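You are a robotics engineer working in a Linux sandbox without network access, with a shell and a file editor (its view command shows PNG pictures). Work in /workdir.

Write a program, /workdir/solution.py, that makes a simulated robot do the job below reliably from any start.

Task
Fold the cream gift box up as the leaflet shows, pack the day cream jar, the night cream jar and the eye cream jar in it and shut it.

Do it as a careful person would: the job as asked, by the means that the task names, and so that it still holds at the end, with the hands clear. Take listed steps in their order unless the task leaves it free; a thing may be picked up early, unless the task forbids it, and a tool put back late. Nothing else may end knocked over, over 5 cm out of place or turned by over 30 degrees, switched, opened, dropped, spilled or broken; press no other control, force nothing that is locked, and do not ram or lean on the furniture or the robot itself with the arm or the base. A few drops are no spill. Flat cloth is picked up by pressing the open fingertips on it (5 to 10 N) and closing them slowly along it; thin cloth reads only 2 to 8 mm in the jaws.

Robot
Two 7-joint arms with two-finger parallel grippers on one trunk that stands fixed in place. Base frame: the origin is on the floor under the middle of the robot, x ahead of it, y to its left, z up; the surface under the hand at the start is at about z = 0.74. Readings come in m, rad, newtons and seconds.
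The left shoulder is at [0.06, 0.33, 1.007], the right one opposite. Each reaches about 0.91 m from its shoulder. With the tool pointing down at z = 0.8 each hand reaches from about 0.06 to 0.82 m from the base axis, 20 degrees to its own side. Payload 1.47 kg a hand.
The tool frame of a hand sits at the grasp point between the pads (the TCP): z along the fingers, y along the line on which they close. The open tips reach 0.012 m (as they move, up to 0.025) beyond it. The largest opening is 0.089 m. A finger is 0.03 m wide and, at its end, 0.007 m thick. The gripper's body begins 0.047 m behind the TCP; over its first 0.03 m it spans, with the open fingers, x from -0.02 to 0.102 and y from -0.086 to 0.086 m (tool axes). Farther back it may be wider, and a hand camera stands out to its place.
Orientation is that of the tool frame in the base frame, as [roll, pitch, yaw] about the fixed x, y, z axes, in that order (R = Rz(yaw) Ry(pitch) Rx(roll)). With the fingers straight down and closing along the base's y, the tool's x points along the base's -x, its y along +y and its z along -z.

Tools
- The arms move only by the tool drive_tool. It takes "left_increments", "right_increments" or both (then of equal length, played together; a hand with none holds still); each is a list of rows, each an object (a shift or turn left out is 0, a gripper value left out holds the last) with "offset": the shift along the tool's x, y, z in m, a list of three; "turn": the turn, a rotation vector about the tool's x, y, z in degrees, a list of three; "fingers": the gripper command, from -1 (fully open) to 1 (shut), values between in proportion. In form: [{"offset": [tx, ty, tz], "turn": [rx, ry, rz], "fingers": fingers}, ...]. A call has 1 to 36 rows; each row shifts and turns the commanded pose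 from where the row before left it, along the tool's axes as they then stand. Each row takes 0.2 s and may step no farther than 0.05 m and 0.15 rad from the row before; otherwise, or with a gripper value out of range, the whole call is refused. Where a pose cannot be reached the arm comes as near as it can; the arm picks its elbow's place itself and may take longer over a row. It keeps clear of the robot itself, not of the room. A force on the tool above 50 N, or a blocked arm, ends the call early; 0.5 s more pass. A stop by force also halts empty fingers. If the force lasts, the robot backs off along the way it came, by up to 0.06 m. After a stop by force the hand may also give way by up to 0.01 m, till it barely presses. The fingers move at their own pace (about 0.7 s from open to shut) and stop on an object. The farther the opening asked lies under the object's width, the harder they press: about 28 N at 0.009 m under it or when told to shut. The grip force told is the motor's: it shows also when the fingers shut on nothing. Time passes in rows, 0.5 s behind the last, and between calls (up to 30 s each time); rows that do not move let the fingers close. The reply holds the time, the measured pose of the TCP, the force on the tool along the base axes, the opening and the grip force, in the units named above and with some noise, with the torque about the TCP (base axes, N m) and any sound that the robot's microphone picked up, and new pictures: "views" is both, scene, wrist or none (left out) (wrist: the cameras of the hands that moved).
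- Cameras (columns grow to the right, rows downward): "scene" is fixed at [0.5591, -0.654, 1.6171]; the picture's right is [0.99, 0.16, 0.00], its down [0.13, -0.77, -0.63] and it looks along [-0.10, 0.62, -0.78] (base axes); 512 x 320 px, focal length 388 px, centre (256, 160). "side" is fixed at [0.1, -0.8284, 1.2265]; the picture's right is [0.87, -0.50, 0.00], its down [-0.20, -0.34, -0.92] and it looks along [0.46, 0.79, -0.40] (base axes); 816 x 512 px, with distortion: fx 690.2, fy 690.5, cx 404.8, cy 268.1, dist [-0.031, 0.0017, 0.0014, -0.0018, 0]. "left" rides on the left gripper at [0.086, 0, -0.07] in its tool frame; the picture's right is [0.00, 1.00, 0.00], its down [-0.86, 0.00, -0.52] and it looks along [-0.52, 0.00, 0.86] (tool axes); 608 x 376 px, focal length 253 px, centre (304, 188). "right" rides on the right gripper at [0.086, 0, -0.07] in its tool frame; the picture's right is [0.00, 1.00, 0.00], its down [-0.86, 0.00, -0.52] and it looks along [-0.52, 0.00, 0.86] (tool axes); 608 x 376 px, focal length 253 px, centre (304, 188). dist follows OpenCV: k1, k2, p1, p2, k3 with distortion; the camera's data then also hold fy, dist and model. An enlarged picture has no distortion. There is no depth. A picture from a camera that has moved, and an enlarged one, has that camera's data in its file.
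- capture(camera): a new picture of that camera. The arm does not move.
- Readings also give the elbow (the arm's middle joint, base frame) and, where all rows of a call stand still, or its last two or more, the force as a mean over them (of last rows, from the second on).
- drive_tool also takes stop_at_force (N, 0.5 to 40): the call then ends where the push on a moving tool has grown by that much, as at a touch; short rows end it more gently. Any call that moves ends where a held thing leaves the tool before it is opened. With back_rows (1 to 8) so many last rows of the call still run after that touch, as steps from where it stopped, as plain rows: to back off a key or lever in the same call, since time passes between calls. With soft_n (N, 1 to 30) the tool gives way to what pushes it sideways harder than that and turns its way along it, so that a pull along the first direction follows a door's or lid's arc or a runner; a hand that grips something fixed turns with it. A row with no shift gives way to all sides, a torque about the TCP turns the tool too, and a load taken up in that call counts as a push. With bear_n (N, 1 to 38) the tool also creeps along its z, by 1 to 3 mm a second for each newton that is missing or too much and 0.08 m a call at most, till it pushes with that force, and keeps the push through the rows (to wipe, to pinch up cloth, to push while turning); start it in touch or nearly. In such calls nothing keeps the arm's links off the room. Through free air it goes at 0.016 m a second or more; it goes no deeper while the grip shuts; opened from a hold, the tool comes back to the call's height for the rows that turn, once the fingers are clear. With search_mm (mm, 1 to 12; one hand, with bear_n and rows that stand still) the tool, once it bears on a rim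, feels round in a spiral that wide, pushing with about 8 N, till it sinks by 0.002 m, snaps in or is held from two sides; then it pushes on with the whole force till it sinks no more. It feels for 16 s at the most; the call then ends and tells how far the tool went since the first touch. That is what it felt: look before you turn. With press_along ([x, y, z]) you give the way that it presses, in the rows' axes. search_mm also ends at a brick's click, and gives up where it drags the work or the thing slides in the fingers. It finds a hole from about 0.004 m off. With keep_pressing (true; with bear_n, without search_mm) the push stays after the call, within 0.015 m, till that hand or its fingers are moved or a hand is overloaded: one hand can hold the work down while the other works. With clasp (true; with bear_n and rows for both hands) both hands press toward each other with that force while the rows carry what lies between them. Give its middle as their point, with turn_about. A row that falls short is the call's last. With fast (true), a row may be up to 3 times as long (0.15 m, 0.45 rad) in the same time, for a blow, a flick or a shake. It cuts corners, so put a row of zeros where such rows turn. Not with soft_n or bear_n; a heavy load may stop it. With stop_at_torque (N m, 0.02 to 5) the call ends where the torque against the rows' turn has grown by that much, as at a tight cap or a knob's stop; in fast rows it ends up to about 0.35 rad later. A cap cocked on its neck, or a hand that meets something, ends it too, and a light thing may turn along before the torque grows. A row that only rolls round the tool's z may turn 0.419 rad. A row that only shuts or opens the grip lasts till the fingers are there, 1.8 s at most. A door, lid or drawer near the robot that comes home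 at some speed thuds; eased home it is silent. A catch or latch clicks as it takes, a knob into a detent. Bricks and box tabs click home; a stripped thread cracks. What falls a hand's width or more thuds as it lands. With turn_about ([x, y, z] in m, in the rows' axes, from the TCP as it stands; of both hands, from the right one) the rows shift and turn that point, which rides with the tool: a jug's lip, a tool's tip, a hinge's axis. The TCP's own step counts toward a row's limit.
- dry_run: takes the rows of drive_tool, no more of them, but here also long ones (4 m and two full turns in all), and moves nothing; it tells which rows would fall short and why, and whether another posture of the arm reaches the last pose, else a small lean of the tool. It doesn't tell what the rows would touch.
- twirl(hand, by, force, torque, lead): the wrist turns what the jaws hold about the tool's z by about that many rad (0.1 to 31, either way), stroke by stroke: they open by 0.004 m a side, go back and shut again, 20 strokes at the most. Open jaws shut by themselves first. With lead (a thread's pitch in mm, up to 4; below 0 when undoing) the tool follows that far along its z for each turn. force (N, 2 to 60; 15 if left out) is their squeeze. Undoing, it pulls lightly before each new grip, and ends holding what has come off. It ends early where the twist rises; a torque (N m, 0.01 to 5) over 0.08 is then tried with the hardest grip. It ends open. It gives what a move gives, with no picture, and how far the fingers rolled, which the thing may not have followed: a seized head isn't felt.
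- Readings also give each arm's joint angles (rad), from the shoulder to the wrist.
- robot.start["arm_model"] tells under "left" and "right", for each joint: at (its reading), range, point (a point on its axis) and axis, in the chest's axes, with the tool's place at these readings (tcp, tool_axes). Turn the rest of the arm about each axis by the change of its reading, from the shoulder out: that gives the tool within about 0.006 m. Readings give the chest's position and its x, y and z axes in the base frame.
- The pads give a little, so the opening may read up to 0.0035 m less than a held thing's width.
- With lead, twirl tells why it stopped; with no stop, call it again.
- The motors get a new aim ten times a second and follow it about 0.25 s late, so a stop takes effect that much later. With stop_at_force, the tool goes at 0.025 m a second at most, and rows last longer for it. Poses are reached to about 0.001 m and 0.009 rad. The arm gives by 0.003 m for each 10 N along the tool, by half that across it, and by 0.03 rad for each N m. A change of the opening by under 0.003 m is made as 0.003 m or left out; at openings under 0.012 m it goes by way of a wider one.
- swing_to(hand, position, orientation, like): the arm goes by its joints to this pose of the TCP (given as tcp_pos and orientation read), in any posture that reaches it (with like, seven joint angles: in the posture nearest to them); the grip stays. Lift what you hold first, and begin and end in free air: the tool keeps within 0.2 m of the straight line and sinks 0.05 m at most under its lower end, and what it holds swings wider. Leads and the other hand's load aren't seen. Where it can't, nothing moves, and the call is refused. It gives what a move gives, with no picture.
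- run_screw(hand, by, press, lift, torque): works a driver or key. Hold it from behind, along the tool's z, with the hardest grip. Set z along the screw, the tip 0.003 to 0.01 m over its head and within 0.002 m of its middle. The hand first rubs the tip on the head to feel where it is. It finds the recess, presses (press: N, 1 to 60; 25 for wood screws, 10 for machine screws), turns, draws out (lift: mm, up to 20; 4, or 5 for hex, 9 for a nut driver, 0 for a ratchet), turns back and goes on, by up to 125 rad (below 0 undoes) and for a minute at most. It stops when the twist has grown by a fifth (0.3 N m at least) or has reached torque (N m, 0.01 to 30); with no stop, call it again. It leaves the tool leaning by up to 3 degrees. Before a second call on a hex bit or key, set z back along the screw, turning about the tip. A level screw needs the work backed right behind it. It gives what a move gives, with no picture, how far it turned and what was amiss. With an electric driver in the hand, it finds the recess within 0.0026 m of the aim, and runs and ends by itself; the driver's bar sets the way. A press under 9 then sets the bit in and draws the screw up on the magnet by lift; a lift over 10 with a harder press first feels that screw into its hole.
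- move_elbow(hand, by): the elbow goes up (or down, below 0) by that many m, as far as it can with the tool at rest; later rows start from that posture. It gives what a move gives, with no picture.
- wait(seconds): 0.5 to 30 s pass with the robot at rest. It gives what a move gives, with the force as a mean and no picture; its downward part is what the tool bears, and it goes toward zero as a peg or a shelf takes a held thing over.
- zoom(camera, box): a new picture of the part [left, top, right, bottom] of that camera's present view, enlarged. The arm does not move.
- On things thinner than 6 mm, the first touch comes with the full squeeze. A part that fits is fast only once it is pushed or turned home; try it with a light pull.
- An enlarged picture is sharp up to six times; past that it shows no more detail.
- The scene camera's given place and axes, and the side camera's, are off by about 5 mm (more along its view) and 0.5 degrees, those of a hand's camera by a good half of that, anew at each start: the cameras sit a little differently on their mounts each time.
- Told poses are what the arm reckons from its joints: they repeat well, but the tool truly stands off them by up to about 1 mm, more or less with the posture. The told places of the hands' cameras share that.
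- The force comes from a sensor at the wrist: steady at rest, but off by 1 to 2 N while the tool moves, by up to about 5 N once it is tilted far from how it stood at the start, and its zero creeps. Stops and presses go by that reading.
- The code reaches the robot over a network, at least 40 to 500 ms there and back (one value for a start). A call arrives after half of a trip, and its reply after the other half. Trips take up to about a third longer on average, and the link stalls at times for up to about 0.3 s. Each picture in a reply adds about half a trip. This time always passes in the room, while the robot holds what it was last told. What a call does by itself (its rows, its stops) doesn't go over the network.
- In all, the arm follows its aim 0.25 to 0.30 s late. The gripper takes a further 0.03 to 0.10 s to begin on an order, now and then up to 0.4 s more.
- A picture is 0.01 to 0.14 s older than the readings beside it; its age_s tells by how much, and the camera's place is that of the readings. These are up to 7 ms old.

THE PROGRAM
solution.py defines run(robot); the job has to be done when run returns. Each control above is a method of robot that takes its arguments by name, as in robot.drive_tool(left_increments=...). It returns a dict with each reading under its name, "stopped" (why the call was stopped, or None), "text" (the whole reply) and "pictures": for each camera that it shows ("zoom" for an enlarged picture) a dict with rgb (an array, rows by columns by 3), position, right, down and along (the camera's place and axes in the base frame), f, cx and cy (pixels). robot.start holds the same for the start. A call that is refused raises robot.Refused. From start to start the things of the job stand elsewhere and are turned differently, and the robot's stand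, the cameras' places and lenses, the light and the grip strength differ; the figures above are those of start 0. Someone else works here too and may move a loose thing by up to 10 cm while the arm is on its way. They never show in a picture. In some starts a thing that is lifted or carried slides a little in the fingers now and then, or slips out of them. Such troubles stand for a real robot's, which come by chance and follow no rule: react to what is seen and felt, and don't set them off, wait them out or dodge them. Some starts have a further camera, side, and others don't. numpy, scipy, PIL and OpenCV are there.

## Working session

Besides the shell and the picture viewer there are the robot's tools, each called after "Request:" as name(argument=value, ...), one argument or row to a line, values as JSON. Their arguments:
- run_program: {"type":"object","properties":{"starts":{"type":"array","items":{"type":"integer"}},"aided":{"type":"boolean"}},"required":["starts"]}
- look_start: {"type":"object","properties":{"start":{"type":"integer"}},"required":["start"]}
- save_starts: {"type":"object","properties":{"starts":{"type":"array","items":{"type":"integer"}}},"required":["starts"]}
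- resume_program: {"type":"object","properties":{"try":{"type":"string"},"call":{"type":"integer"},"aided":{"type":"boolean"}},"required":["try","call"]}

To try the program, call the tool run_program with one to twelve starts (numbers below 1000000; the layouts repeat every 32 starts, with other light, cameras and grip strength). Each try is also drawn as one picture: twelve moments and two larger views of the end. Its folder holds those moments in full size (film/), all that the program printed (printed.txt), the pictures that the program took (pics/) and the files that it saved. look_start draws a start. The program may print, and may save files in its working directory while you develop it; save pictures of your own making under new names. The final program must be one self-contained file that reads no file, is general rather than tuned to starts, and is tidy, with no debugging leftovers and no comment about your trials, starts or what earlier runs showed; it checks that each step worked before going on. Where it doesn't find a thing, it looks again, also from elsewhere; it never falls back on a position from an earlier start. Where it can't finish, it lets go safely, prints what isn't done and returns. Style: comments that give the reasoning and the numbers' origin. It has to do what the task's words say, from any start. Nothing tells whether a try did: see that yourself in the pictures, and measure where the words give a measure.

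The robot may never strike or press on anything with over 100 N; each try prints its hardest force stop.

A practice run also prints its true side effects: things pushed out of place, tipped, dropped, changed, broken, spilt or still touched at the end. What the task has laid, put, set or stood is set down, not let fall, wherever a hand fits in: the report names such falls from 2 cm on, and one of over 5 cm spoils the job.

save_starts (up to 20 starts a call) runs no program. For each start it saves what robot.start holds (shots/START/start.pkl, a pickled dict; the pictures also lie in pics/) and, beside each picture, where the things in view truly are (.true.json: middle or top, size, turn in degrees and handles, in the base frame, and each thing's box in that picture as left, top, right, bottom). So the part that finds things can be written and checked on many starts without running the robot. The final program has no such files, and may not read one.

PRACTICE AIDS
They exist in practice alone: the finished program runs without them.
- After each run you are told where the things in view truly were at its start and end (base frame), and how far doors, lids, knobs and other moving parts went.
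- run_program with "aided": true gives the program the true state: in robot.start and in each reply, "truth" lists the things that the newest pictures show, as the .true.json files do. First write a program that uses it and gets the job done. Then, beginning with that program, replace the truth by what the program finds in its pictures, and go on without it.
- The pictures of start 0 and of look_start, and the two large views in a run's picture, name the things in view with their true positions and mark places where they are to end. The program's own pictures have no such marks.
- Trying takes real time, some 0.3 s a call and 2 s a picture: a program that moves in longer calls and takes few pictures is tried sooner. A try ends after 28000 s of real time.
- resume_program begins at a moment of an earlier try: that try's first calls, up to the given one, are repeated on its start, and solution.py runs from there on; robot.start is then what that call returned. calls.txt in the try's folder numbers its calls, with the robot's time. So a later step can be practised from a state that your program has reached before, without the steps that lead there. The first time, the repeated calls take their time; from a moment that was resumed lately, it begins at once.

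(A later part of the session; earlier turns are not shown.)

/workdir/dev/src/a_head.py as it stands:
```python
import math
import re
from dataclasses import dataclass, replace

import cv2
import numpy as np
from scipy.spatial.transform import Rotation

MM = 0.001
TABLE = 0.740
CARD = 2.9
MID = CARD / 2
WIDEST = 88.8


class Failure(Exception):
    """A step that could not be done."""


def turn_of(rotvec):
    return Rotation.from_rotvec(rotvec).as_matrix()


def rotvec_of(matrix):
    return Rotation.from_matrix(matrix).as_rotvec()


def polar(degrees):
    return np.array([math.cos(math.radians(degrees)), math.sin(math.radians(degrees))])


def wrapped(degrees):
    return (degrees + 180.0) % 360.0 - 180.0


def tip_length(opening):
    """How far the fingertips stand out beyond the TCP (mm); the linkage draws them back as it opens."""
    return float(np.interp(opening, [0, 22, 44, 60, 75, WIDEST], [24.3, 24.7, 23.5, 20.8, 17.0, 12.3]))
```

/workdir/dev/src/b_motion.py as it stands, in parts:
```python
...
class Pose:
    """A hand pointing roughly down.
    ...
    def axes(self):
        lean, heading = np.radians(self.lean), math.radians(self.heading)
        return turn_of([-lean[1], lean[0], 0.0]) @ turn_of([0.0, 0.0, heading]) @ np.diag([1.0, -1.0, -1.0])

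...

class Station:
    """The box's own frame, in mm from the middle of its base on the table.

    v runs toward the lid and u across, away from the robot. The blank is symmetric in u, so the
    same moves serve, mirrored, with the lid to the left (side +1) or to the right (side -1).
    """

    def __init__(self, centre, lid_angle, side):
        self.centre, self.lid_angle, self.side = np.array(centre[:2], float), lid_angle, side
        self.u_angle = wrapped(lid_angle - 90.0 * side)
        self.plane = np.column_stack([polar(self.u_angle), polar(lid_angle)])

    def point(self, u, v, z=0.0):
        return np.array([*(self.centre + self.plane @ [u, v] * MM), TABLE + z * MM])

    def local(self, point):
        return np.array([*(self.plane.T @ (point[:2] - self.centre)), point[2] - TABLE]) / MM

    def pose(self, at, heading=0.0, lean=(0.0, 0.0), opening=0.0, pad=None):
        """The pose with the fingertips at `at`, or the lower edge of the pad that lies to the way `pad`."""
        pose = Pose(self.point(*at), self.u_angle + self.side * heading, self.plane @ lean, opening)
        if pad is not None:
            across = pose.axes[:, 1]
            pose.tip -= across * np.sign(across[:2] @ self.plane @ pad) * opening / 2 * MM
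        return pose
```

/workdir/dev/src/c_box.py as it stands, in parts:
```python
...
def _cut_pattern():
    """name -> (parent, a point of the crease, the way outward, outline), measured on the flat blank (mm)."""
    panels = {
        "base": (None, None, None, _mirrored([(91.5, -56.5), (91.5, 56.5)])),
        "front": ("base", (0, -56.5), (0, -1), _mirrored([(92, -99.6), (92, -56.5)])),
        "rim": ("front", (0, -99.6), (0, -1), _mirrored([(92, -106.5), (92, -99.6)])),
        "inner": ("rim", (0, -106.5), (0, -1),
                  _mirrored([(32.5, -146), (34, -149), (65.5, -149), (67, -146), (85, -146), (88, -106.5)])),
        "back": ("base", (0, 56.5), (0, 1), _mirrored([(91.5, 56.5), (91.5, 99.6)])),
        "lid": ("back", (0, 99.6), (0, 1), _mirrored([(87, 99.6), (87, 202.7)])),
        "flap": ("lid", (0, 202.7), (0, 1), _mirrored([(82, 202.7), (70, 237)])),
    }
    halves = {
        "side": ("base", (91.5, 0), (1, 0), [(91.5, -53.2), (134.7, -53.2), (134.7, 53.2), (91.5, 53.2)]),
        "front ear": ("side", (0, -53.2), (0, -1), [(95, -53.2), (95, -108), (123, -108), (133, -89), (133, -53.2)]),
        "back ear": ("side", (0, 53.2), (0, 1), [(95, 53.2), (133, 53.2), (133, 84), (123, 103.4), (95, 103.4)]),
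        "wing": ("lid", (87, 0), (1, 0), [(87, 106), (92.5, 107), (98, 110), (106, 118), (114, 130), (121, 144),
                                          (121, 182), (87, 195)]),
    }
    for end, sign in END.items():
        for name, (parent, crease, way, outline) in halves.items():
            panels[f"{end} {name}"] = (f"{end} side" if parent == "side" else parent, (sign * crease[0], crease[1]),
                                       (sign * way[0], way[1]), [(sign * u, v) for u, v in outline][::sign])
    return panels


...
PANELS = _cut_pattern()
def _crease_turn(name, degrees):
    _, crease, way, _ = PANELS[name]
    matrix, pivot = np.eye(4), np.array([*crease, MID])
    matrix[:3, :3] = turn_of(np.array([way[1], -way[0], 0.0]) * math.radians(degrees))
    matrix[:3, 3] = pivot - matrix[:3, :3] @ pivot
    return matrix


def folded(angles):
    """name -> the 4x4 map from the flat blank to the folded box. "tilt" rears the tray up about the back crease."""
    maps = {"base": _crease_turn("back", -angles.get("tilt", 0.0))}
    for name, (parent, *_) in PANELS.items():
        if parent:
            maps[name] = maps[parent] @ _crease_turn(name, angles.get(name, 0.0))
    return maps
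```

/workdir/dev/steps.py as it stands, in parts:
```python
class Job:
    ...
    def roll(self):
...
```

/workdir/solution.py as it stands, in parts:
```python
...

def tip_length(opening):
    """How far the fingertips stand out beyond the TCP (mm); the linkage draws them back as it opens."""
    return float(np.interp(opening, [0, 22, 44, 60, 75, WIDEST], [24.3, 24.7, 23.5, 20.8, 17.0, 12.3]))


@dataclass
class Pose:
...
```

View /tmp/m.png

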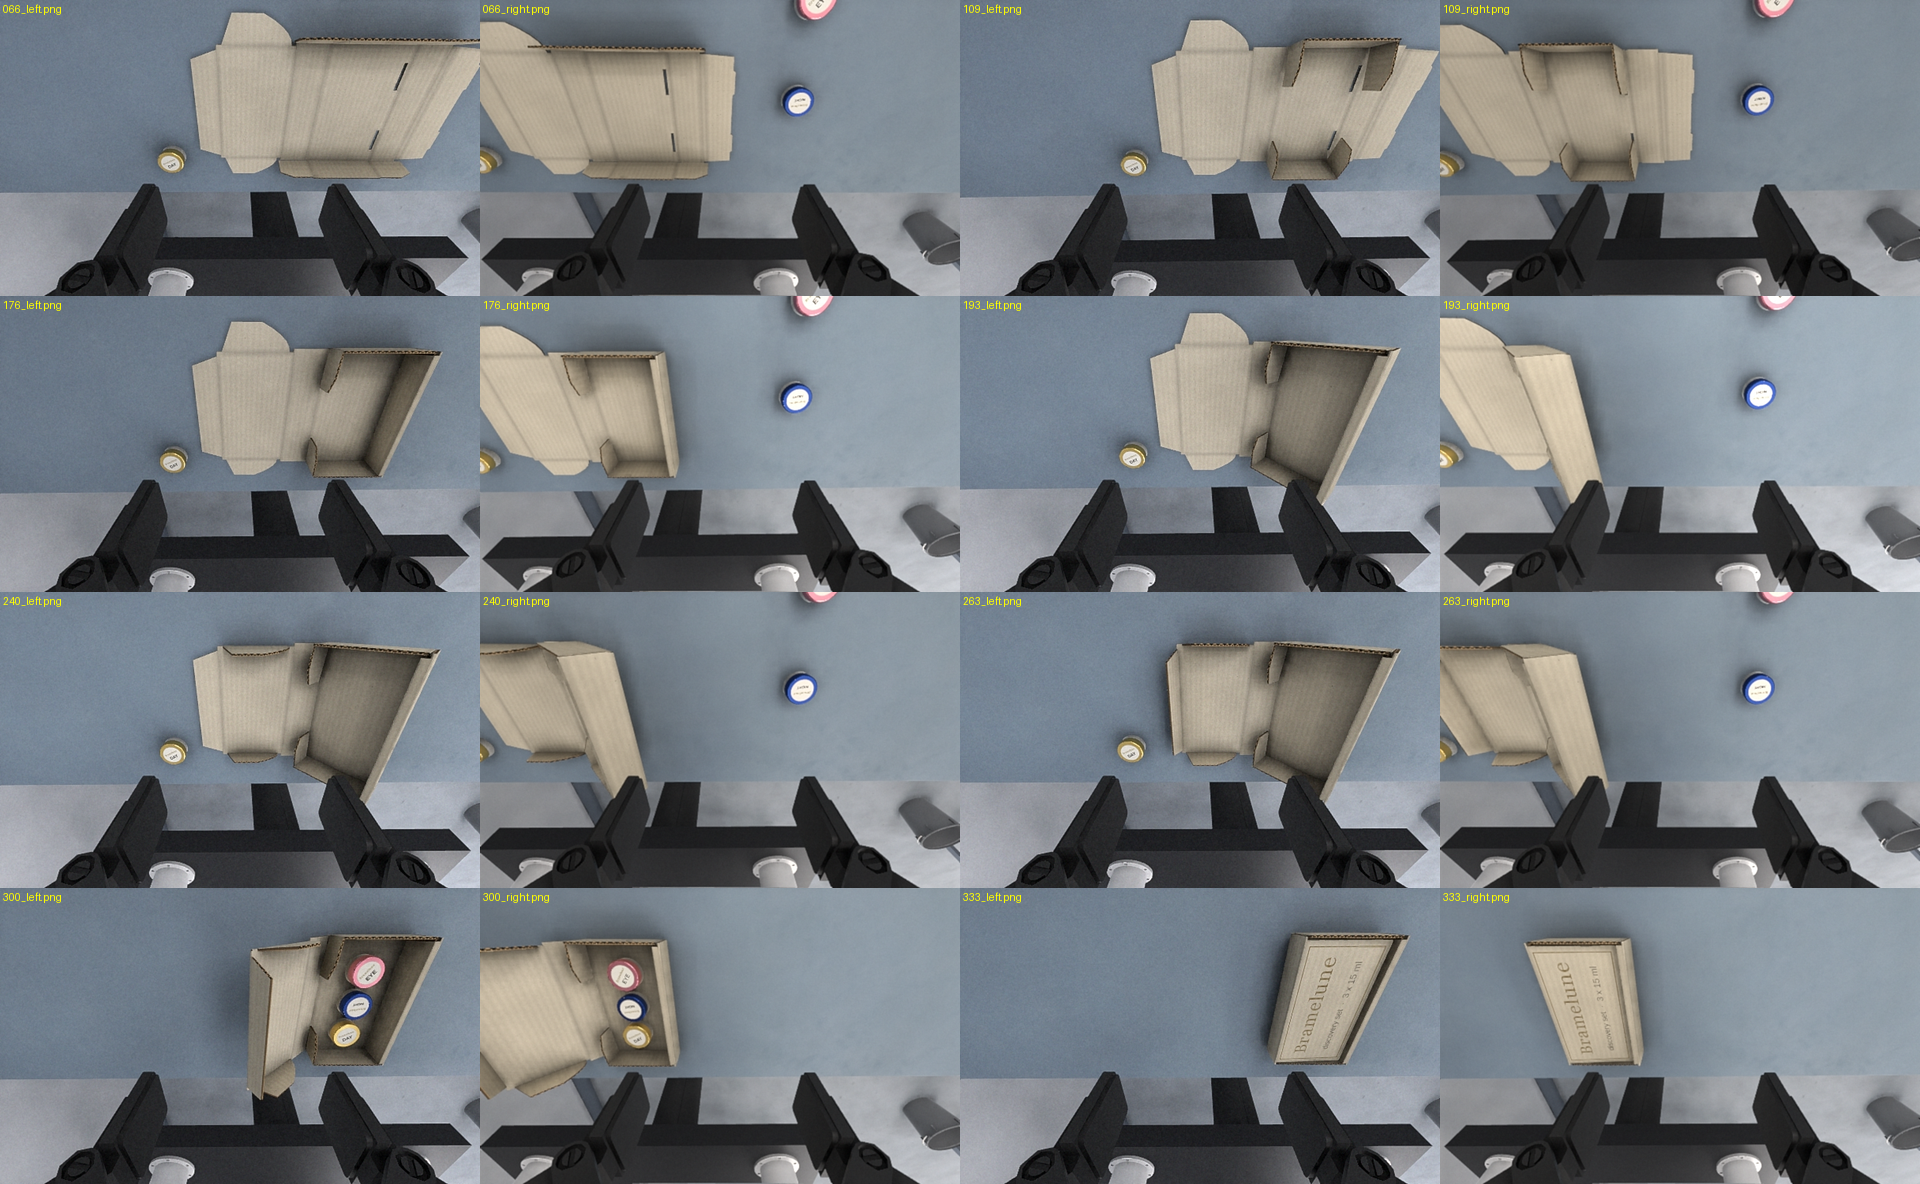

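```bash
cd /workdir/dev; cat > stat1.py <<'E'
import pickle,json,glob,runpy
exec(open('src/a_head.py').read()); exec(open('src/b_motion.py').read()); exec(open('src/c_box.py').read())
np.set_printoptions(precision=2,suppress=True,linewidth=200)
def proj(p,P):
    d=P-np.array(p['position']); w=d@p['along']; return np.stack([d@p['right']/w*p['f']+p['cx'],d@p['down']/w*p['f']+p['cy']],-1)
def samp(p,P):
    q=proj(p,P).round().astype(int); H,W=p['rgb'].shape[:2]
    ok=(q[:,0]>=0)&(q[:,0]<W)&(q[:,1]>=0)&(q[:,1]<H)
    im=cv2.GaussianBlur(p['rgb'],(0,0),0.8)
    c=im[q[ok,1],q[ok,0]].astype(float)+1
    return c
def ch(c): return np.stack([np.log(c[:,0]/c[:,2]),np.log(c[:,1]/np.sqrt(c[:,0]*c[:,2])),c.mean(1)],1)
rng=np.random.default_rng(0)
rows=[]
for i in range(32):
    s=pickle.load(open(f'../shots/{i}/start.pkl','rb'))
    T={}
    for f in glob.glob(f'../shots/{i}/pics/*.true.json'):
        T.update({t['name']:t for t in json.load(open(f))['things']})
    b=T['cream gift box']; st=Station(b['centre'],wrapped(b['yaw']+90),1)
    for cam in('left','right'):
        p=s['pictures'][cam]
        card=samp(p,np.array([st.point(u,v,3) for u,v in rng.uniform([-80,-130],[80,200],(300,2))])); card=card[card.mean(1)>60]
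        G=np.c_[rng.uniform([.43,-.4],[.72,.4],(1500,2)),np.full(1500,.74)]
        L=np.array([st.local(g) for g in G]); G=G[(abs(L[:,0])>145)|(L[:,1]>250)|(L[:,1]<-160)]
        for j in('day','night','eye'):
            if j+' cream jar' in T: G=G[np.linalg.norm(G[:,:2]-T[j+' cream jar']['centre'][:2],axis=1)>.045]
        tab=samp(p,G); tab=tab[tab.mean(1)>60]
        t=ch(tab); t0=np.median(t,0); c=ch(card)
        row=[t0[0],t0[1],t0[2],*(np.percentile(t[:,0],[2,98])-t0[0]),*(np.percentile(c[:,0],[10,50,90])-t0[0] if len(c)>20 else [np.nan]*3),np.median(c[:,2])/t0[2] if len(c)>20 else np.nan]
        for j in('day','night','eye'):
            v=[np.nan]*6
            if j+' cream jar' in T:
                o=np.array([*T[j+' cream jar']['centre'][:2],.764])
                ring=samp(p,o+np.array([[*polar(a)*.018,0] for a in range(0,360,15)])); lab=samp(p,o+np.array([[*polar(a)*.009,0] for a in range(0,360,15)]))
                if len(ring)==24 and np.median(lab)>100:
                    r=np.median(ch(ring),0); l=np.median(ch(lab),0); v=[r[0]-t0[0],r[1]-t0[1],r[2]/t0[2],l[0]-t0[0],l[1]-t0[1],l[2]/t0[2]]
            row+=v
        rows.append(row)
R=np.array(rows)
names='tRB tG tL tlo thi c10 c50 c90 cL'.split()+[j+k for j in('day','night','eye') for k in(' ringRB',' ringG',' ringL',' labRB',' labG',' labL')]
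for n,c in zip(names,R.T): print(n,np.nanpercentile(c,[0,5,50,95,100]),np.isfinite(c).sum())
E
python3 stat1.py
```

```text
tRB [-0.34 -0.34 -0.28 -0.19 -0.08] 64
tG [-0.02 -0.    0.01  0.02  0.03] 64
tL [103.67 107.58 122.   142.98 152.67] 64
tlo [-0.05 -0.04 -0.03 -0.02 -0.02] 64
thi [0.02 0.02 0.03 0.05 0.15] 64
c10 [0.33 0.34 0.36 0.37 0.38] 63
c50 [0.34 0.35 0.36 0.37 0.38] 63
c90 [0.35 0.36 0.37 0.38 0.39] 63
cL [1.22 1.28 1.35 1.41 1.43] 63
day ringRB [0.14 0.25 0.52 0.74 0.86] 48
day ringG [0.   0.01 0.07 0.14 0.17] 48
day ringL [0.91 0.95 1.05 1.2  1.7 ] 48
day labRB [0.26 0.26 0.28 0.32 0.35] 48
day labG [0.   0.01 0.01 0.02 0.02] 48
day labL [1.29 1.41 1.63 1.7  1.74] 48
night ringRB [-0.62 -0.59 -0.19  0.02  0.04] 46
night ringG [-0.14 -0.13 -0.07 -0.02 -0.  ] 46
night ringL [0.47 0.59 0.87 1.09 1.15] 46
night labRB [0.16 0.22 0.26 0.28 0.28] 46
night labG [-0.02 -0.01  0.    0.01  0.03] 46
night labL [1.5  1.56 1.71 1.83 1.87] 46
eye ringRB [0.17 0.27 0.36 0.48 0.53] 50
eye ringG [-0.26 -0.23 -0.14 -0.04 -0.01] 50
eye ringL [0.89 0.92 1.32 1.79 1.9 ] 50
eye labRB [0.22 0.26 0.28 0.33 0.42] 50
eye labG [-0.25 -0.05  0.    0.01  0.02] 50
eye labL [1.13 1.5  1.7  1.81 1.87] 50
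```

```bash
cd /workdir/dev; cat > jarv.py <<'E'
import pickle,json,glob
exec(open('src/a_head.py').read())
def proj(p,P):
    d=P-np.array(p['position']); w=d@p['along']; return np.stack([d@p['right']/w*p['f']+p['cx'],d@p['down']/w*p['f']+p['cy']],-1)
rows=[]
for s in (38,40,46,47,59,60):
    S=pickle.load(open(f'../runs/028_start{s}/survey.pkl','rb')); T={}
    for r in S: T.update({t['name']:t for t in r['truth']})
    row=[]
    for j in('day','night','eye'):
        c=T[j+' cream jar']['centre']; cand=[]
        for r in S[1:]:
            for cam in('left','right'):
                p=r['pictures'][cam]; q=proj(p,np.array(c))
                if 20<q[0]<588 and 20<q[1]<300: cand.append((np.linalg.norm(np.array(p['position'])-c),p))
        cand.sort(key=lambda a:a[0])
        for p in (cand[0][1],cand[-1][1]):
            g=np.arange(-40,40,.4)/1000; X,Y=np.meshgrid(g,g)
            q=proj(p,np.stack([X+c[0],Y+c[1],X*0+.764],-1)).astype('f4')
            im=cv2.remap(p['rgb'],q[...,0]-.5,q[...,1]-.5,cv2.INTER_CUBIC)
            for r_ in(15,21): 
                for a in range(0,360,30): cv2.circle(im,tuple(int(v) for v in 100+polar(a)*r_/.4),1,(0,255,0))
            row.append(im)
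    rows.append(np.hstack(row))
cv2.imwrite('/tmp/m.png',np.vstack(rows[:4])[...,::-1])
E
python3 jarv.py
```

```text
(no output)
```

View /tmp/m.png

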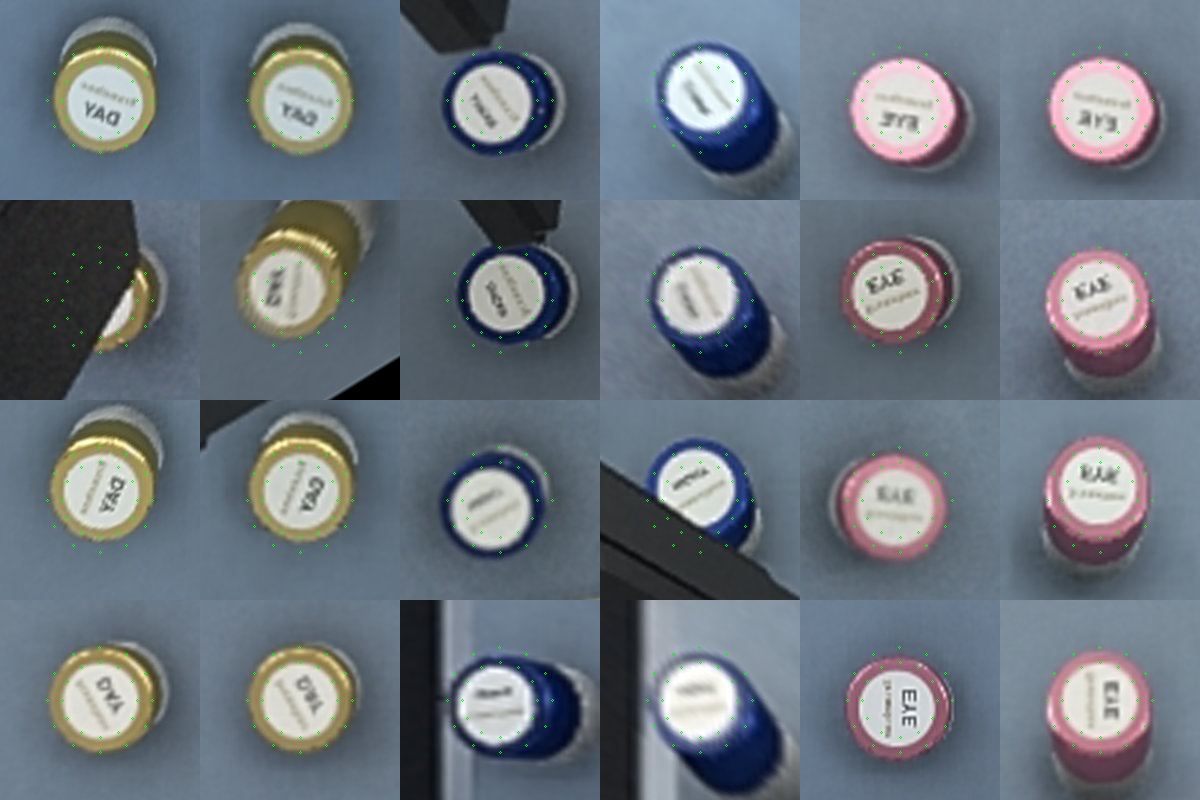

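```bash
cd /workdir/dev; cat > src/a_head.py <<'E'
import math
import re
from dataclasses import dataclass, field, replace

import cv2
import numpy as np
from scipy.optimize import least_squares
from scipy.spatial.transform import Rotation

MM = 0.001
TABLE = 0.740
CARD = 2.9
MID = CARD / 2
WIDEST = 88.8


class Failure(Exception):
    """A step that could not be done."""


def turn_of(rotvec):
    return cv2.Rodrigues(np.asarray(rotvec, float))[0]


def rotvec_of(matrix):
    return Rotation.from_matrix(matrix).as_rotvec()


def polar(degrees):
    return np.array([math.cos(math.radians(degrees)), math.sin(math.radians(degrees))])


def wrapped(degrees):
    return (degrees + 180.0) % 360.0 - 180.0
E
python3 - <<'E'
s=open('src/b_motion.py').read()
i=s.index('class Station:')
head='''

def tip_length(opening):
    """How far the fingertips stand out beyond the TCP (mm); the linkage draws them back as it opens."""
    return float(np.interp(opening, [0, 22, 44, 60, 75, WIDEST], [24.3, 24.7, 23.5, 20.8, 17.0, 12.3]))
'''
open('src/b_motion.py','w').write(head+s[:i].rstrip()+'\n')
s=open('src/c_box.py').read()
i=s.index('def folded(')
s=s[:i].replace('(34, -149), (65.5, -149)','(34, -150.8), (65.5, -150.8)')+'''@dataclass(frozen=True)
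class Box:
    """Where the box lies and how far each crease is folded (degrees); it also serves as a frame.

    The frame counts mm from the middle of the base on the table: v toward the lid, u across and away
    from the robot. The blank is symmetric in u, so the same moves serve, mirrored, with the lid to
    the left (side +1) or to the right (side -1). The angle "tilt" rears the tray up about the back crease.
    """
    centre: np.ndarray
    lid_angle: float
    side: int = 1
    angles: dict = field(default_factory=dict)

    @property
    def u_angle(self):
        return wrapped(self.lid_angle - 90.0 * self.side)

    @property
    def plane(self):
        return np.column_stack([polar(self.u_angle), polar(self.lid_angle)])

    def angle(self, name):
        return self.angles.get(name, 0.0)

    def bent(self, angles):
        return replace(self, angles={**self.angles, **angles})

    def way(self, u, v, z=0.0):
        return np.array([*(self.plane @ [u, v]), z])

    def point(self, u, v, z=0.0):
        return np.array([*self.centre, TABLE]) + self.way(u, v, z) * MM

    def local(self, point):
        return self.plane.T @ (np.asarray(point)[:2] - self.centre) / MM

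    def pose(self, at, heading=0.0, lean=(0.0, 0.0), opening=0.0, pad=None):
        """The pose with the fingertips at `at`, or the lower edge of the pad that lies to the way `pad`."""
        pose = Pose(self.point(*at), self.u_angle + self.side * heading, self.plane @ lean, opening)
        if pad is not None:
            across = pose.axes[:, 1]
            pose.tip -= across * np.sign(across @ self.way(*pad)) * opening / 2 * MM
        return pose

    def placed(self):
        """For each panel the 3x4 map from the flat blank (mm) to the base frame (m)."""
        frame = np.column_stack([self.way(MM, 0), self.way(0, MM), self.way(0, 0, MM), self.point(0, 0)])
        # Rearing the tray is the same bend of the back crease as raising the back wall.
        angles = {**self.angles, "back": self.angle("back") + self.angle("tilt")}
        maps = {"base": frame @ _crease_turn("back", -self.angle("tilt"))}
        for name, (parent, *_) in PANELS.items():
            if parent:
                maps[name] = maps[parent] @ _crease_turn(name, angles.get(name, 0.0))
        return np.array(list(maps.values()))
'''
open('src/c_box.py','w').write(s)
E
cat > src/d_vision.py <<'E'


class Marks:
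    """Points fixed on the panels (mm on the flat blank)."""

    def __init__(self, rows):
        rows = np.array(rows, float)
        self.panel, self.at = rows[:, 0].astype(int), rows[:, 1:3]

    def where(self, maps, depth=MID, shift=0.0):
        flat = np.column_stack([self.at + shift, np.broadcast_to(depth, len(self.at)), np.ones(len(self.at))])
        return np.einsum("nij,nj->ni", maps[self.panel], flat)


def _marks():
    corners, border, along, cut, area = [], [], [], [], []
    outlines = [np.array(panel[3], np.float32) for panel in PANELS.values()]
    for index, outline in enumerate(outlines):
        corners += [(index, *corner) for corner in outline]
        for a, b in zip(outline, np.roll(outline, -1, 0)):
            length = np.linalg.norm(b - a)
            count = int(length / 6)
            for point in a + np.outer((np.arange(count) + 0.5) / max(count, 1), b - a):
                border.append((index, *point))
                along.append((b - a) / length)
                cut.append(all(cv2.pointPolygonTest(other, tuple(point), True) < -0.1
                               for other in outlines if other is not outline))
        area += [(index, u, v) for u in range(-132, 133, 8) for v in range(-144, 237, 8)
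                 if cv2.pointPolygonTest(outline, (u, v), False) > 0]
    return Marks(corners), Marks(border), np.array(along), np.array(cut), Marks(area)


CORNERS, BORDER, BORDER_WAY, BORDER_IS_CUT, AREA = _marks()


class View:
    """One picture of a hand camera, reduced to what doesn't depend on light and colour cast.

    mount    the error of the camera's told place (mm) and axes (degrees), in its own axes
    warmth   log(red / blue), scaled to 0 on the blue-grey bench and 1 on card; white comes to about 0.75
    light    brightness as a share of the bench's
    """

    def __init__(self, picture, mount):
        self.mount = mount
        self.place = np.array(picture["position"], float)
        self.axes = np.column_stack([picture["right"], picture["down"], picture["along"]])
        self.focal, self.middle = picture["f"], np.array([picture["cx"], picture["cy"]]) - 0.5
        self.rgb = cv2.GaussianBlur(picture["rgb"].astype(np.float32) + 1, (0, 0), 0.6)
        warm, light = np.log(self.rgb[..., 0] / self.rgb[..., 2]), self.rgb.mean(2)
        # The bench is the bluest large thing in view; the black fingers have no colour to go by.
        lit = light > 0.45 * np.percentile(light, 80)
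        bench = lit & (abs(warm - np.percentile(warm[lit], 15)) < 0.06)
        self.tint = np.median(self.rgb[bench], axis=0)
        self.warmth = (warm - math.log(self.tint[0] / self.tint[2])) / 0.36
        self.light = light / self.tint.mean()
        black = cv2.morphologyEx(np.uint8(self.light < 0.45), cv2.MORPH_OPEN, np.ones((9, 9), np.uint8))
        self.hidden = cv2.dilate(black, np.ones((9, 9), np.uint8)) > 0
        self.warmth[self.hidden] = np.nan
        # +1 on card, -1 on the bench, 0 on white and grey things and where nothing is seen.
        self.evidence = np.nan_to_num(np.interp(self.warmth, [0.25, 0.5, 0.75, 0.95], [-1, 0, 0, 1])).astype(np.float32)

    def project(self, points):
        local = ((points - self.place) @ self.axes - self.mount[:3] * MM) @ turn_of(np.radians(self.mount[3:]))
        return local[..., :2] / np.maximum(local[..., 2:], 0.01) * self.focal + self.middle

    @staticmethod
    def read(image, pixels, outside=np.nan):
        pixels = np.float32(pixels).reshape(len(pixels), -1, 2) if len(pixels) else np.zeros((1, 1, 2), np.float32)
        return cv2.remap(image, pixels, None, cv2.INTER_LINEAR, borderValue=(outside,) * 4)

    def silhouette(self, maps, scale=1):
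        mask = np.zeros(np.multiply(self.light.shape, scale), np.uint8)
        faces = [self.project(CORNERS.where(maps, depth)) for depth in (0.0, CARD)]
        for index in range(len(maps)):
            pixels = np.vstack([face[CORNERS.panel == index] for face in faces])
            cv2.fillConvexPoly(mask, cv2.convexHull(np.int32(((pixels + 0.5) * scale - 0.5) * 16)), 1, shift=4)
        return mask

    def outline(self, box, reach):
        """Match the box's outline to the steps from card to bench within `reach` pixels of it.

        Gives the border marks used, their depth in the card, their normals, the steps' places, and
        the share of the outline that the picture bears out.
        """
        maps = box.placed()
        covered = self.silhouette(maps, 3)
        faces = np.array([self.project(BORDER.where(maps, depth)) for depth in (0.0, CARD)])
        tangent = self.project(BORDER.where(maps, CARD, BORDER_WAY)) - faces[1]
        normal = tangent[:, ::-1] * [1, -1] / np.linalg.norm(tangent, axis=1, keepdims=True)
        mark = np.tile(np.arange(len(normal)), 2)
        normal = np.vstack([normal, -normal])
        upper = np.einsum("ni,ni->n", faces[1, mark] - faces[0, mark], normal) > 0
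        start = faces[upper.astype(int), mark]
        beyond = start[:, None] + normal[:, None] * np.array([1.2, 2.5, 4.0])[:, None]
        free = self.read(covered, beyond * 3 + 1, 1).max(1) == 0
        mark, normal, upper, start = mark[free], normal[free], upper[free], start[free]
        if not len(mark):
            return mark, upper, normal, start, np.zeros(0)
        offsets = np.arange(-reach - 2, reach + 2.1, 0.5)
        line = self.read(self.warmth, start[:, None] + normal[:, None] * offsets[:, None])
        inside, outside = line[:, 4:-5], line[:, 5:-4]
        step = (inside >= 0.5) & (outside < 0.5) & (line[:, :-9] > 0.7) & (abs(line[:, 9:]) < 0.3)
        places = np.where(step, offsets[4:-5] + 0.5 * (inside - 0.5) / np.maximum(inside - outside, 1e-6), np.inf)
        found = places[np.arange(len(mark)), abs(places).argmin(1)]
        inner, outer = self.read(self.evidence, start[:, None] + normal[:, None] * np.array([[-3.0], [3.0]]), 0.0).T
        verdicts = np.where(abs(found) < 2, 1.0, np.where((inner < -0.5) | (outer > 0.5), 0.0, np.nan))
        hit = np.isfinite(found)
        return (mark[hit], upper[hit] * CARD, normal[hit], start[hit] + normal[hit] * found[hit, None],
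                verdicts[np.isfinite(verdicts)])


def fit(views, box, creases=(), mounts=(), reaches=(12, 8, 5, 3, 3)):
    """Draw the box's place, the named creases and the given camera mounts onto the outlines in the views."""
    first = box
    # What the pictures leave open stays near its start: 15 degrees for a crease; the mounts' spread is the maker's.
    spread = np.array([100.0] * 3 + [15.0] * len(creases) + ([3.0] * 3 + [0.3] * 3) * len(mounts))

    def apply(values):
        for index, mount in enumerate(mounts):
            mount[:] = values[3 + len(creases):][6 * index:6 * index + 6]
        moved = replace(first, centre=first.centre + values[:2] * MM, lid_angle=wrapped(first.lid_angle + values[2]))
        return moved.bent({name: first.angle(name) + change for name, change in zip(creases, values[3:])})

    def misses(values, matches, softness):
        maps = apply(values).placed()
        faces = [BORDER.where(maps, depth) for depth in (0.0, CARD)]
        gaps = [np.einsum("ni,ni->n", view.project(np.where(depth[:, None] > 0, faces[1][mark], faces[0][mark])) - found, normal)
                for view, (mark, depth, normal, found, _) in zip(views, matches)]
        gaps = np.concatenate(gaps) / softness
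        return np.concatenate([np.sign(gaps) * np.sqrt(np.log1p(gaps ** 2)) * softness, values / spread])

    values = np.concatenate([np.zeros(3 + len(creases)), *mounts])
    for reach in reaches:
        matches = [view.outline(box, reach) for view in views]
        values = least_squares(misses, values, args=(matches, reach / 3), x_scale=spread, max_nfev=8).x
        box = apply(values)
    return box


def agreement(views, box):
    """The share of the box's outline that the views bear out; 0 if they show too little of it."""
    verdicts = np.concatenate([view.outline(box, 3)[4] for view in views])
    return verdicts.mean() if len(verdicts) >= 40 else 0.0


CELL = 5.0
GRID = np.stack(np.meshgrid(np.arange(0.05, 1.1, CELL * MM), np.arange(-0.7, 0.7, CELL * MM), indexing="ij"), -1)


def level(xy, height):
    return np.concatenate([xy, np.full((*xy.shape[:-1], 1), TABLE + height * MM)], -1)


def search(views, box, turns):
    """Find the box anywhere on the bench: slide it, layer by layer, over what the views show at each height."""
    marks = AREA.where(replace(box, centre=np.zeros(2), lid_angle=0.0).placed())
    layers = np.round((marks[:, 2] - TABLE) / 0.015).astype(int)
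    evidence = {}
    for layer in set(layers):
        seen = np.array([view.read(view.evidence, view.project(level(GRID, CARD + 15 * layer)), 0.0) for view in views])
        # One view of bare bench proves that nothing is there.
        evidence[layer] = np.where(seen.min(0) < -0.5, -1.0, seen.max(0)).astype(np.float32)
    best = (-np.inf, box)
    for angle in box.lid_angle + np.asarray(turns):
        cells = np.int32(np.round(marks[:, :2] @ [polar(angle), polar(angle + 90)] / (CELL * MM))) + 55
        score = 0.0
        for layer, shown in evidence.items():
            kernel = np.zeros((111, 111), np.float32)
            np.add.at(kernel, tuple(cells[layers == layer].T), 1.0)
            score = score + cv2.filter2D(shown, -1, kernel, borderType=cv2.BORDER_CONSTANT)
        if score.max() > best[0]:
            best = score.max(), replace(box, centre=GRID.reshape(-1, 2)[score.argmax()], lid_angle=wrapped(angle))
    return best[1]
E
cat > vt1.py <<'E'
import pickle,json,glob,time
for f in sorted(glob.glob('src/[a-d]*.py')): exec(open(f).read())
np.set_printoptions(precision=2,suppress=True,linewidth=200)
PIV={'back wall':(0,56.6),'front wall':(0,-56.6),'left side':(-91.5,0),'right side':(91.5,0),'lid':(0,99.6),'lid flap':(0,202.7),'left lid wing':(-87,151),'right lid wing':(87,151),'wall top':(0,-99.6),'inner wall':(0,-106.5)}
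def truebox(T):
    A=[(0,0)];B=[T['cream gift box']['centre'][:2]]
    for k,v in PIV.items():
        if 'cream gift box '+k in T and 'wing' not in k: A.append(v);B.append(T['cream gift box '+k]['pivot'][:2])
    A=np.array(A)/1000;B=np.array(B); a=A-A.mean(0);c=B-B.mean(0)
    th=math.atan2((a[:,0]*c[:,1]-a[:,1]*c[:,0]).sum(),(a*c).sum())
    R=np.array([[math.cos(th),-math.sin(th)],[math.sin(th),math.cos(th)]])
    return Box(B.mean(0)-R@A.mean(0),wrapped(math.degrees(th)+90))
def err(b,t): return np.r_[(b.centre-t.centre)/MM,wrapped(b.lid_angle-t.lid_angle)]
if __name__=='__main__':
  for s in (38,40,46,47,59,60):
    S=pickle.load(open(f'../runs/028_start{s}/survey.pkl','rb')); T={}
    for r in S: T.update({t['name']:t for t in r['truth']})
    tb=truebox(T)
    for use in (S,S[1:]):
        M={c:np.zeros(6) for c in('left','right')}
        t0=time.time()
        V=[View(r['pictures'][c],M[c]) for r in use for c in M]
        b=search(V,Box(np.zeros(2),0.0),np.arange(0,360,4)); t1=time.time()
        b1=fit(V,b); a1=agreement(V,b1)
        b2=fit(V,b1,mounts=list(M.values()),reaches=(6,4,3,3))
        print(s,err(b,tb),err(b1,tb),err(b2,tb),f'{a1:.2f} {agreement(V,b2):.2f}',M['left'],M['right'],f'{t1-t0:.1f} {time.time()-t1:.1f}')
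E
python3 vt1.py
```

```text
38 [ 1.16 -0.1   1.86] [0.01 0.18 0.19] [0.76 0.33 0.03] 0.94 1.00 [ 1.25  2.24  4.61  0.18 -0.33 -0.05] [ 0.58 -1.12  2.71 -0.14  0.25  0.02] 0.7 1.0
38 [ 1.16 -0.1   1.86] [0.17 0.62 0.22] [0.84 0.37 0.03] 0.91 1.00 [ 1.9   1.64  4.42  0.13 -0.41  0.02] [-0.78 -2.66  2.02 -0.32  0.41 -0.01] 0.6 0.8
40 [ 0.92 -3.64  1.59] [-1.38 -0.2  -0.06] [-0.9   0.38  0.05] 0.94 1.00 [-1.9   0.72  2.44  0.07  0.08 -0.12] [-2.52 -1.08 -5.02  0.15  0.06  0.27] 0.6 0.7
40 [ 0.92 -3.64  1.59] [-1.6  -0.67 -0.13] [-1.42 -0.13  0.01] 0.93 1.00 [-1.79  1.08  2.73  0.09  0.15 -0.04] [-3.21 -2.03 -4.92  0.01  0.12  0.22] 0.5 0.6
46 [-0.71 -0.94 -0.9 ] [-2.21 -1.86 -0.34] [-0.35 -0.2  -0.09] 0.70 1.00 [-0.04  1.96  2.22  0.3  -0.5  -0.07] [ 1.33  1.79  4.41 -0.16  0.07  0.23] 0.5 0.9
46 [-0.71 -0.94 -0.9 ] [-1.94 -1.86 -0.43] [-0.09 -0.49 -0.06] 0.71 0.99 [-1.43  1.04  2.55  0.18 -0.23 -0.06] [-1.21  0.08  1.54 -0.37  0.48  0.19] 0.5 0.7
47 [ 1.52  2.94 -1.02] [1.06 0.14 0.07] [1.49 0.   0.06] 0.99 1.00 [ 0.74  0.02  2.74  0.11  0.11 -0.11] [ 2.74 -3.43  0.11 -0.12 -0.1   0.12] 0.5 0.7
47 [ 1.52  2.94 -1.02] [0.57 0.68 0.19] [ 1.37  0.18 -0.05] 0.99 1.00 [ 1.58 -0.73  2.31  0.06 -0.    0.02] [ 2.24 -4.45  0.36 -0.23 -0.1   0.1 ] 0.5 0.7
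59 [-1.98 -0.76  1.49] [-1.    3.9  -0.35] [-0.29 -0.31 -0.36] 0.71 1.00 [ 0.85 -6.46  2.53 -0.16 -0.04  0.13] [ 4.21 -0.11 -1.13  0.07  0.14  0.1 ] 0.6 0.9
59 [-6.98 -0.76  1.49] [-0.95  3.99 -0.29] [-0.73 -0.79 -0.24] 0.77 1.00 [ 2.97 -6.36  2.44 -0.19 -0.19  0.02] [ 2.61 -1.27 -2.   -0.17  0.35  0.13] 0.4 0.6
60 [ 1.98 -3.02  1.36] [-2.1   0.62 -0.11] [-1.1   0.37 -0.02] 0.83 1.00 [ 1.65 -1.23  1.58 -0.08 -0.3  -0.11] [-0.99  3.42 -2.7   0.02 -0.24 -0.22] 0.5 0.9
60 [ 1.98 -3.02  1.36] [-2.17  0.31 -0.25] [-1.3  -0.04 -0.01] 0.77 0.99 [ 1.72 -2.09  2.28 -0.2  -0.21 -0.05] [-1.19  0.15 -0.77 -0.27 -0.32 -0.44] 0.5 0.6
```

```bash
cd /workdir/dev; cat > vt2.py <<'E'
exec(open('vt1.py').read().split("if __name__")[0])
from collections import defaultdict
res=defaultdict(list); allr=[]
names=list(PANELS)
def data():
  for s in (38,40,46,47,59,60):
    S=pickle.load(open(f'../runs/028_start{s}/survey.pkl','rb')); T={}
    for r in S: T.update({t['name']:t for t in r['truth']})
    yield S,T
  for i in range(32):
    s=pickle.load(open(f'../shots/{i}/start.pkl','rb')); T={}
    for f in glob.glob(f'../shots/{i}/pics/*.true.json'): T.update({t['name']:t for t in json.load(open(f))['things']})
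    yield [s],T
Z=[]
for S,T in data():
    tb=truebox(T); M={c:np.zeros(6) for c in('left','right')}
    V=[View(r['pictures'][c],M[c]) for r in S for c in M]
    b=search(V,Box(np.zeros(2),0.0),np.arange(0,360,4)); b=fit(V,b); b=fit(V,b,mounts=list(M.values()),reaches=(6,4,3,3)); Z+=list(M.values())
    if abs(err(b,tb)).max()>4: print('bad',err(b,tb))
    maps=b.placed()
    for v in V:
        mark,depth,normal,found,_=v.outline(b,3)
        if not len(mark): continue
        d=np.zeros(len(BORDER.at)); d[mark]=depth
        p=v.project(BORDER.where(maps,d))[mark]; out=BORDER_WAY[:,::-1]*[1,-1]
        q=v.project(BORDER.where(maps,d,out))[mark]; sc=np.einsum('ni,ni->n',q-p,normal)
        g=np.einsum('ni,ni->n',found-p,normal)
        for m,gi,s_,dd in zip(mark,g,sc,depth):
            res[(names[BORDER.panel[m]].replace('far ','').replace('near ',''),tuple(np.round(abs(BORDER_WAY[m]),2)))].append((gi/abs(s_),gi,dd))
print('mount mean',np.mean(Z,0),'sd',np.std(Z,0))
for k,v in sorted(res.items()):
    v=np.array(v); print(k[0],np.array(k[1]),len(v),f'mm {np.median(v[:,0]):.2f} px {np.median(v[:,1]):.2f} top {np.median(v[v[:,2]>0,1]):.2f} bottom {np.median(v[v[:,2]==0,1]):.2f}')
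E
python3 vt2.py 2>&1 | grep -v Warn
```

```text
bad [-4.75  2.6   0.11]
bad [-4.74 -0.51 -0.24]
bad [-8.8  -0.8   0.07]
bad [-5.46 -1.14 -0.05]
mount mean [ 0.1  -0.9   1.6   0.07  0.02 -0.  ] sd [1.68 1.7  2.83 0.15 0.18 0.14]
back [1. 0.] 5 mm 1.25 px 1.00 top 0.99 bottom 1.77
back ear [0. 1.] 976 mm -0.39 px -0.23 top -0.23 bottom -0.20
back ear [0.46 0.89] 569 mm -0.48 px -0.29 top -0.29 bottom -0.29
back ear [1. 0.] 605 mm 0.44 px 0.24 top 0.26 bottom 0.22
flap [0.33 0.94] 928 mm 0.28 px 0.16 top 0.13 bottom 0.25
flap [1. 0.] 1781 mm -0.08 px -0.05 top -0.05 bottom -0.04
front ear [0. 1.] 907 mm -0.29 px -0.18 top -0.18 bottom -0.16
front ear [0.47 0.88] 526 mm -0.12 px -0.08 top -0.08 bottom -0.08
front ear [1. 0.] 698 mm 1.16 px 0.67 top 0.66 bottom 0.70
inner [0.08 1.  ] 982 mm 1.06 px 0.65 top 0.64 bottom 0.67
inner [1. 0.] 1045 mm -0.33 px -0.17 top -0.12 bottom -0.34
lid [0. 1.] 191 mm 0.77 px 0.52 top 0.30 bottom 0.85
lid [1. 0.] 144 mm 0.29 px 0.19 top 0.04 bottom 0.50
rim [1. 0.] 22 mm -0.70 px -0.29 top -0.30 bottom 1.37
side [0. 1.] 3259 mm -0.17 px -0.10 top -0.11 bottom -0.08
wing [0. 1.] 1030 mm 0.88 px 0.52 top 0.51 bottom 0.56
wing [0.45 0.89] 365 mm 0.89 px 0.52 top 0.52 bottom 0.49
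wing [0.55 0.83] 379 mm 0.92 px 0.54 top 0.54 bottom 0.54
wing [0.71 0.71] 186 mm 1.05 px 0.65 top 0.66 bottom 0.55
wing [0.88 0.48] 19 mm 0.73 px 0.50 top 0.49 bottom 0.64
wing [0.93 0.36] 975 mm 0.67 px 0.40 top 0.36 bottom 0.55
```

```bash
cd /workdir/dev; python3 - <<'E'
s=open('vt2.py').read()
s=s.replace("    for v in V:\n","    for m in M.values(): m[2]=0; m[3:]=0\n    for v in V:\n        bb=fit([v],b,reaches=(6,4,3)); maps=bb.placed()\n").replace("v.outline(b,3)","v.outline(bb,3)").replace("if not len(mark): continue","if len(mark)<110: continue")
open('vt3.py','w').write(s)
E
python3 vt3.py 2>&1 | grep -v Warn | cut -c1-50
```

```text
bad [-4.75  2.6   0.11]
bad [-4.74 -0.51 -0.24]
bad [-8.8  -0.8   0.07]
bad [-5.46 -1.14 -0.05]
mount mean [ 0.1 -0.9  0.   0.   0.   0. ] sd [1.6
back [1. 0.] 2 mm 1.57 px 1.17 top 0.73 bottom 1.6
back ear [0. 1.] 858 mm 0.10 px 0.06 top 0.21 bott
back ear [0.46 0.89] 502 mm -0.27 px -0.16 top -0.
back ear [1. 0.] 515 mm 0.18 px 0.12 top 0.29 bott
flap [0.33 0.94] 840 mm 0.68 px 0.39 top 0.60 bott
flap [1. 0.] 1570 mm 0.25 px 0.16 top 0.22 bottom 
front ear [0. 1.] 770 mm 0.06 px 0.04 top 0.12 bot
front ear [0.47 0.88] 448 mm 0.52 px 0.34 top 0.50
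front ear [1. 0.] 551 mm 1.75 px 1.10 top 1.26 bot
inner [0.08 1.  ] 795 mm 1.27 px 0.77 top 0.87 bot
inner [1. 0.] 851 mm 0.66 px 0.43 top 0.57 bottom 
lid [0. 1.] 159 mm 1.16 px 0.70 top 0.81 bottom 0.
lid [1. 0.] 123 mm 0.85 px 0.49 top 0.49 bottom 0.
rim [1. 0.] 17 mm 0.49 px 0.19 top 0.18 bottom 2.7
side [0. 1.] 2792 mm 0.24 px 0.15 top 0.26 bottom 
wing [0. 1.] 904 mm 1.29 px 0.86 top 1.00 bottom 0
wing [0.45 0.89] 319 mm 1.12 px 0.72 top 0.91 bott
wing [0.55 0.83] 329 mm 1.14 px 0.72 top 0.91 bott
wing [0.71 0.71] 152 mm 1.31 px 0.82 top 1.03 bott
wing [0.88 0.48] 16 mm 1.46 px 1.35 top 1.34 botto
wing [0.93 0.36] 871 mm 0.98 px 0.64 top 0.68 bott
```

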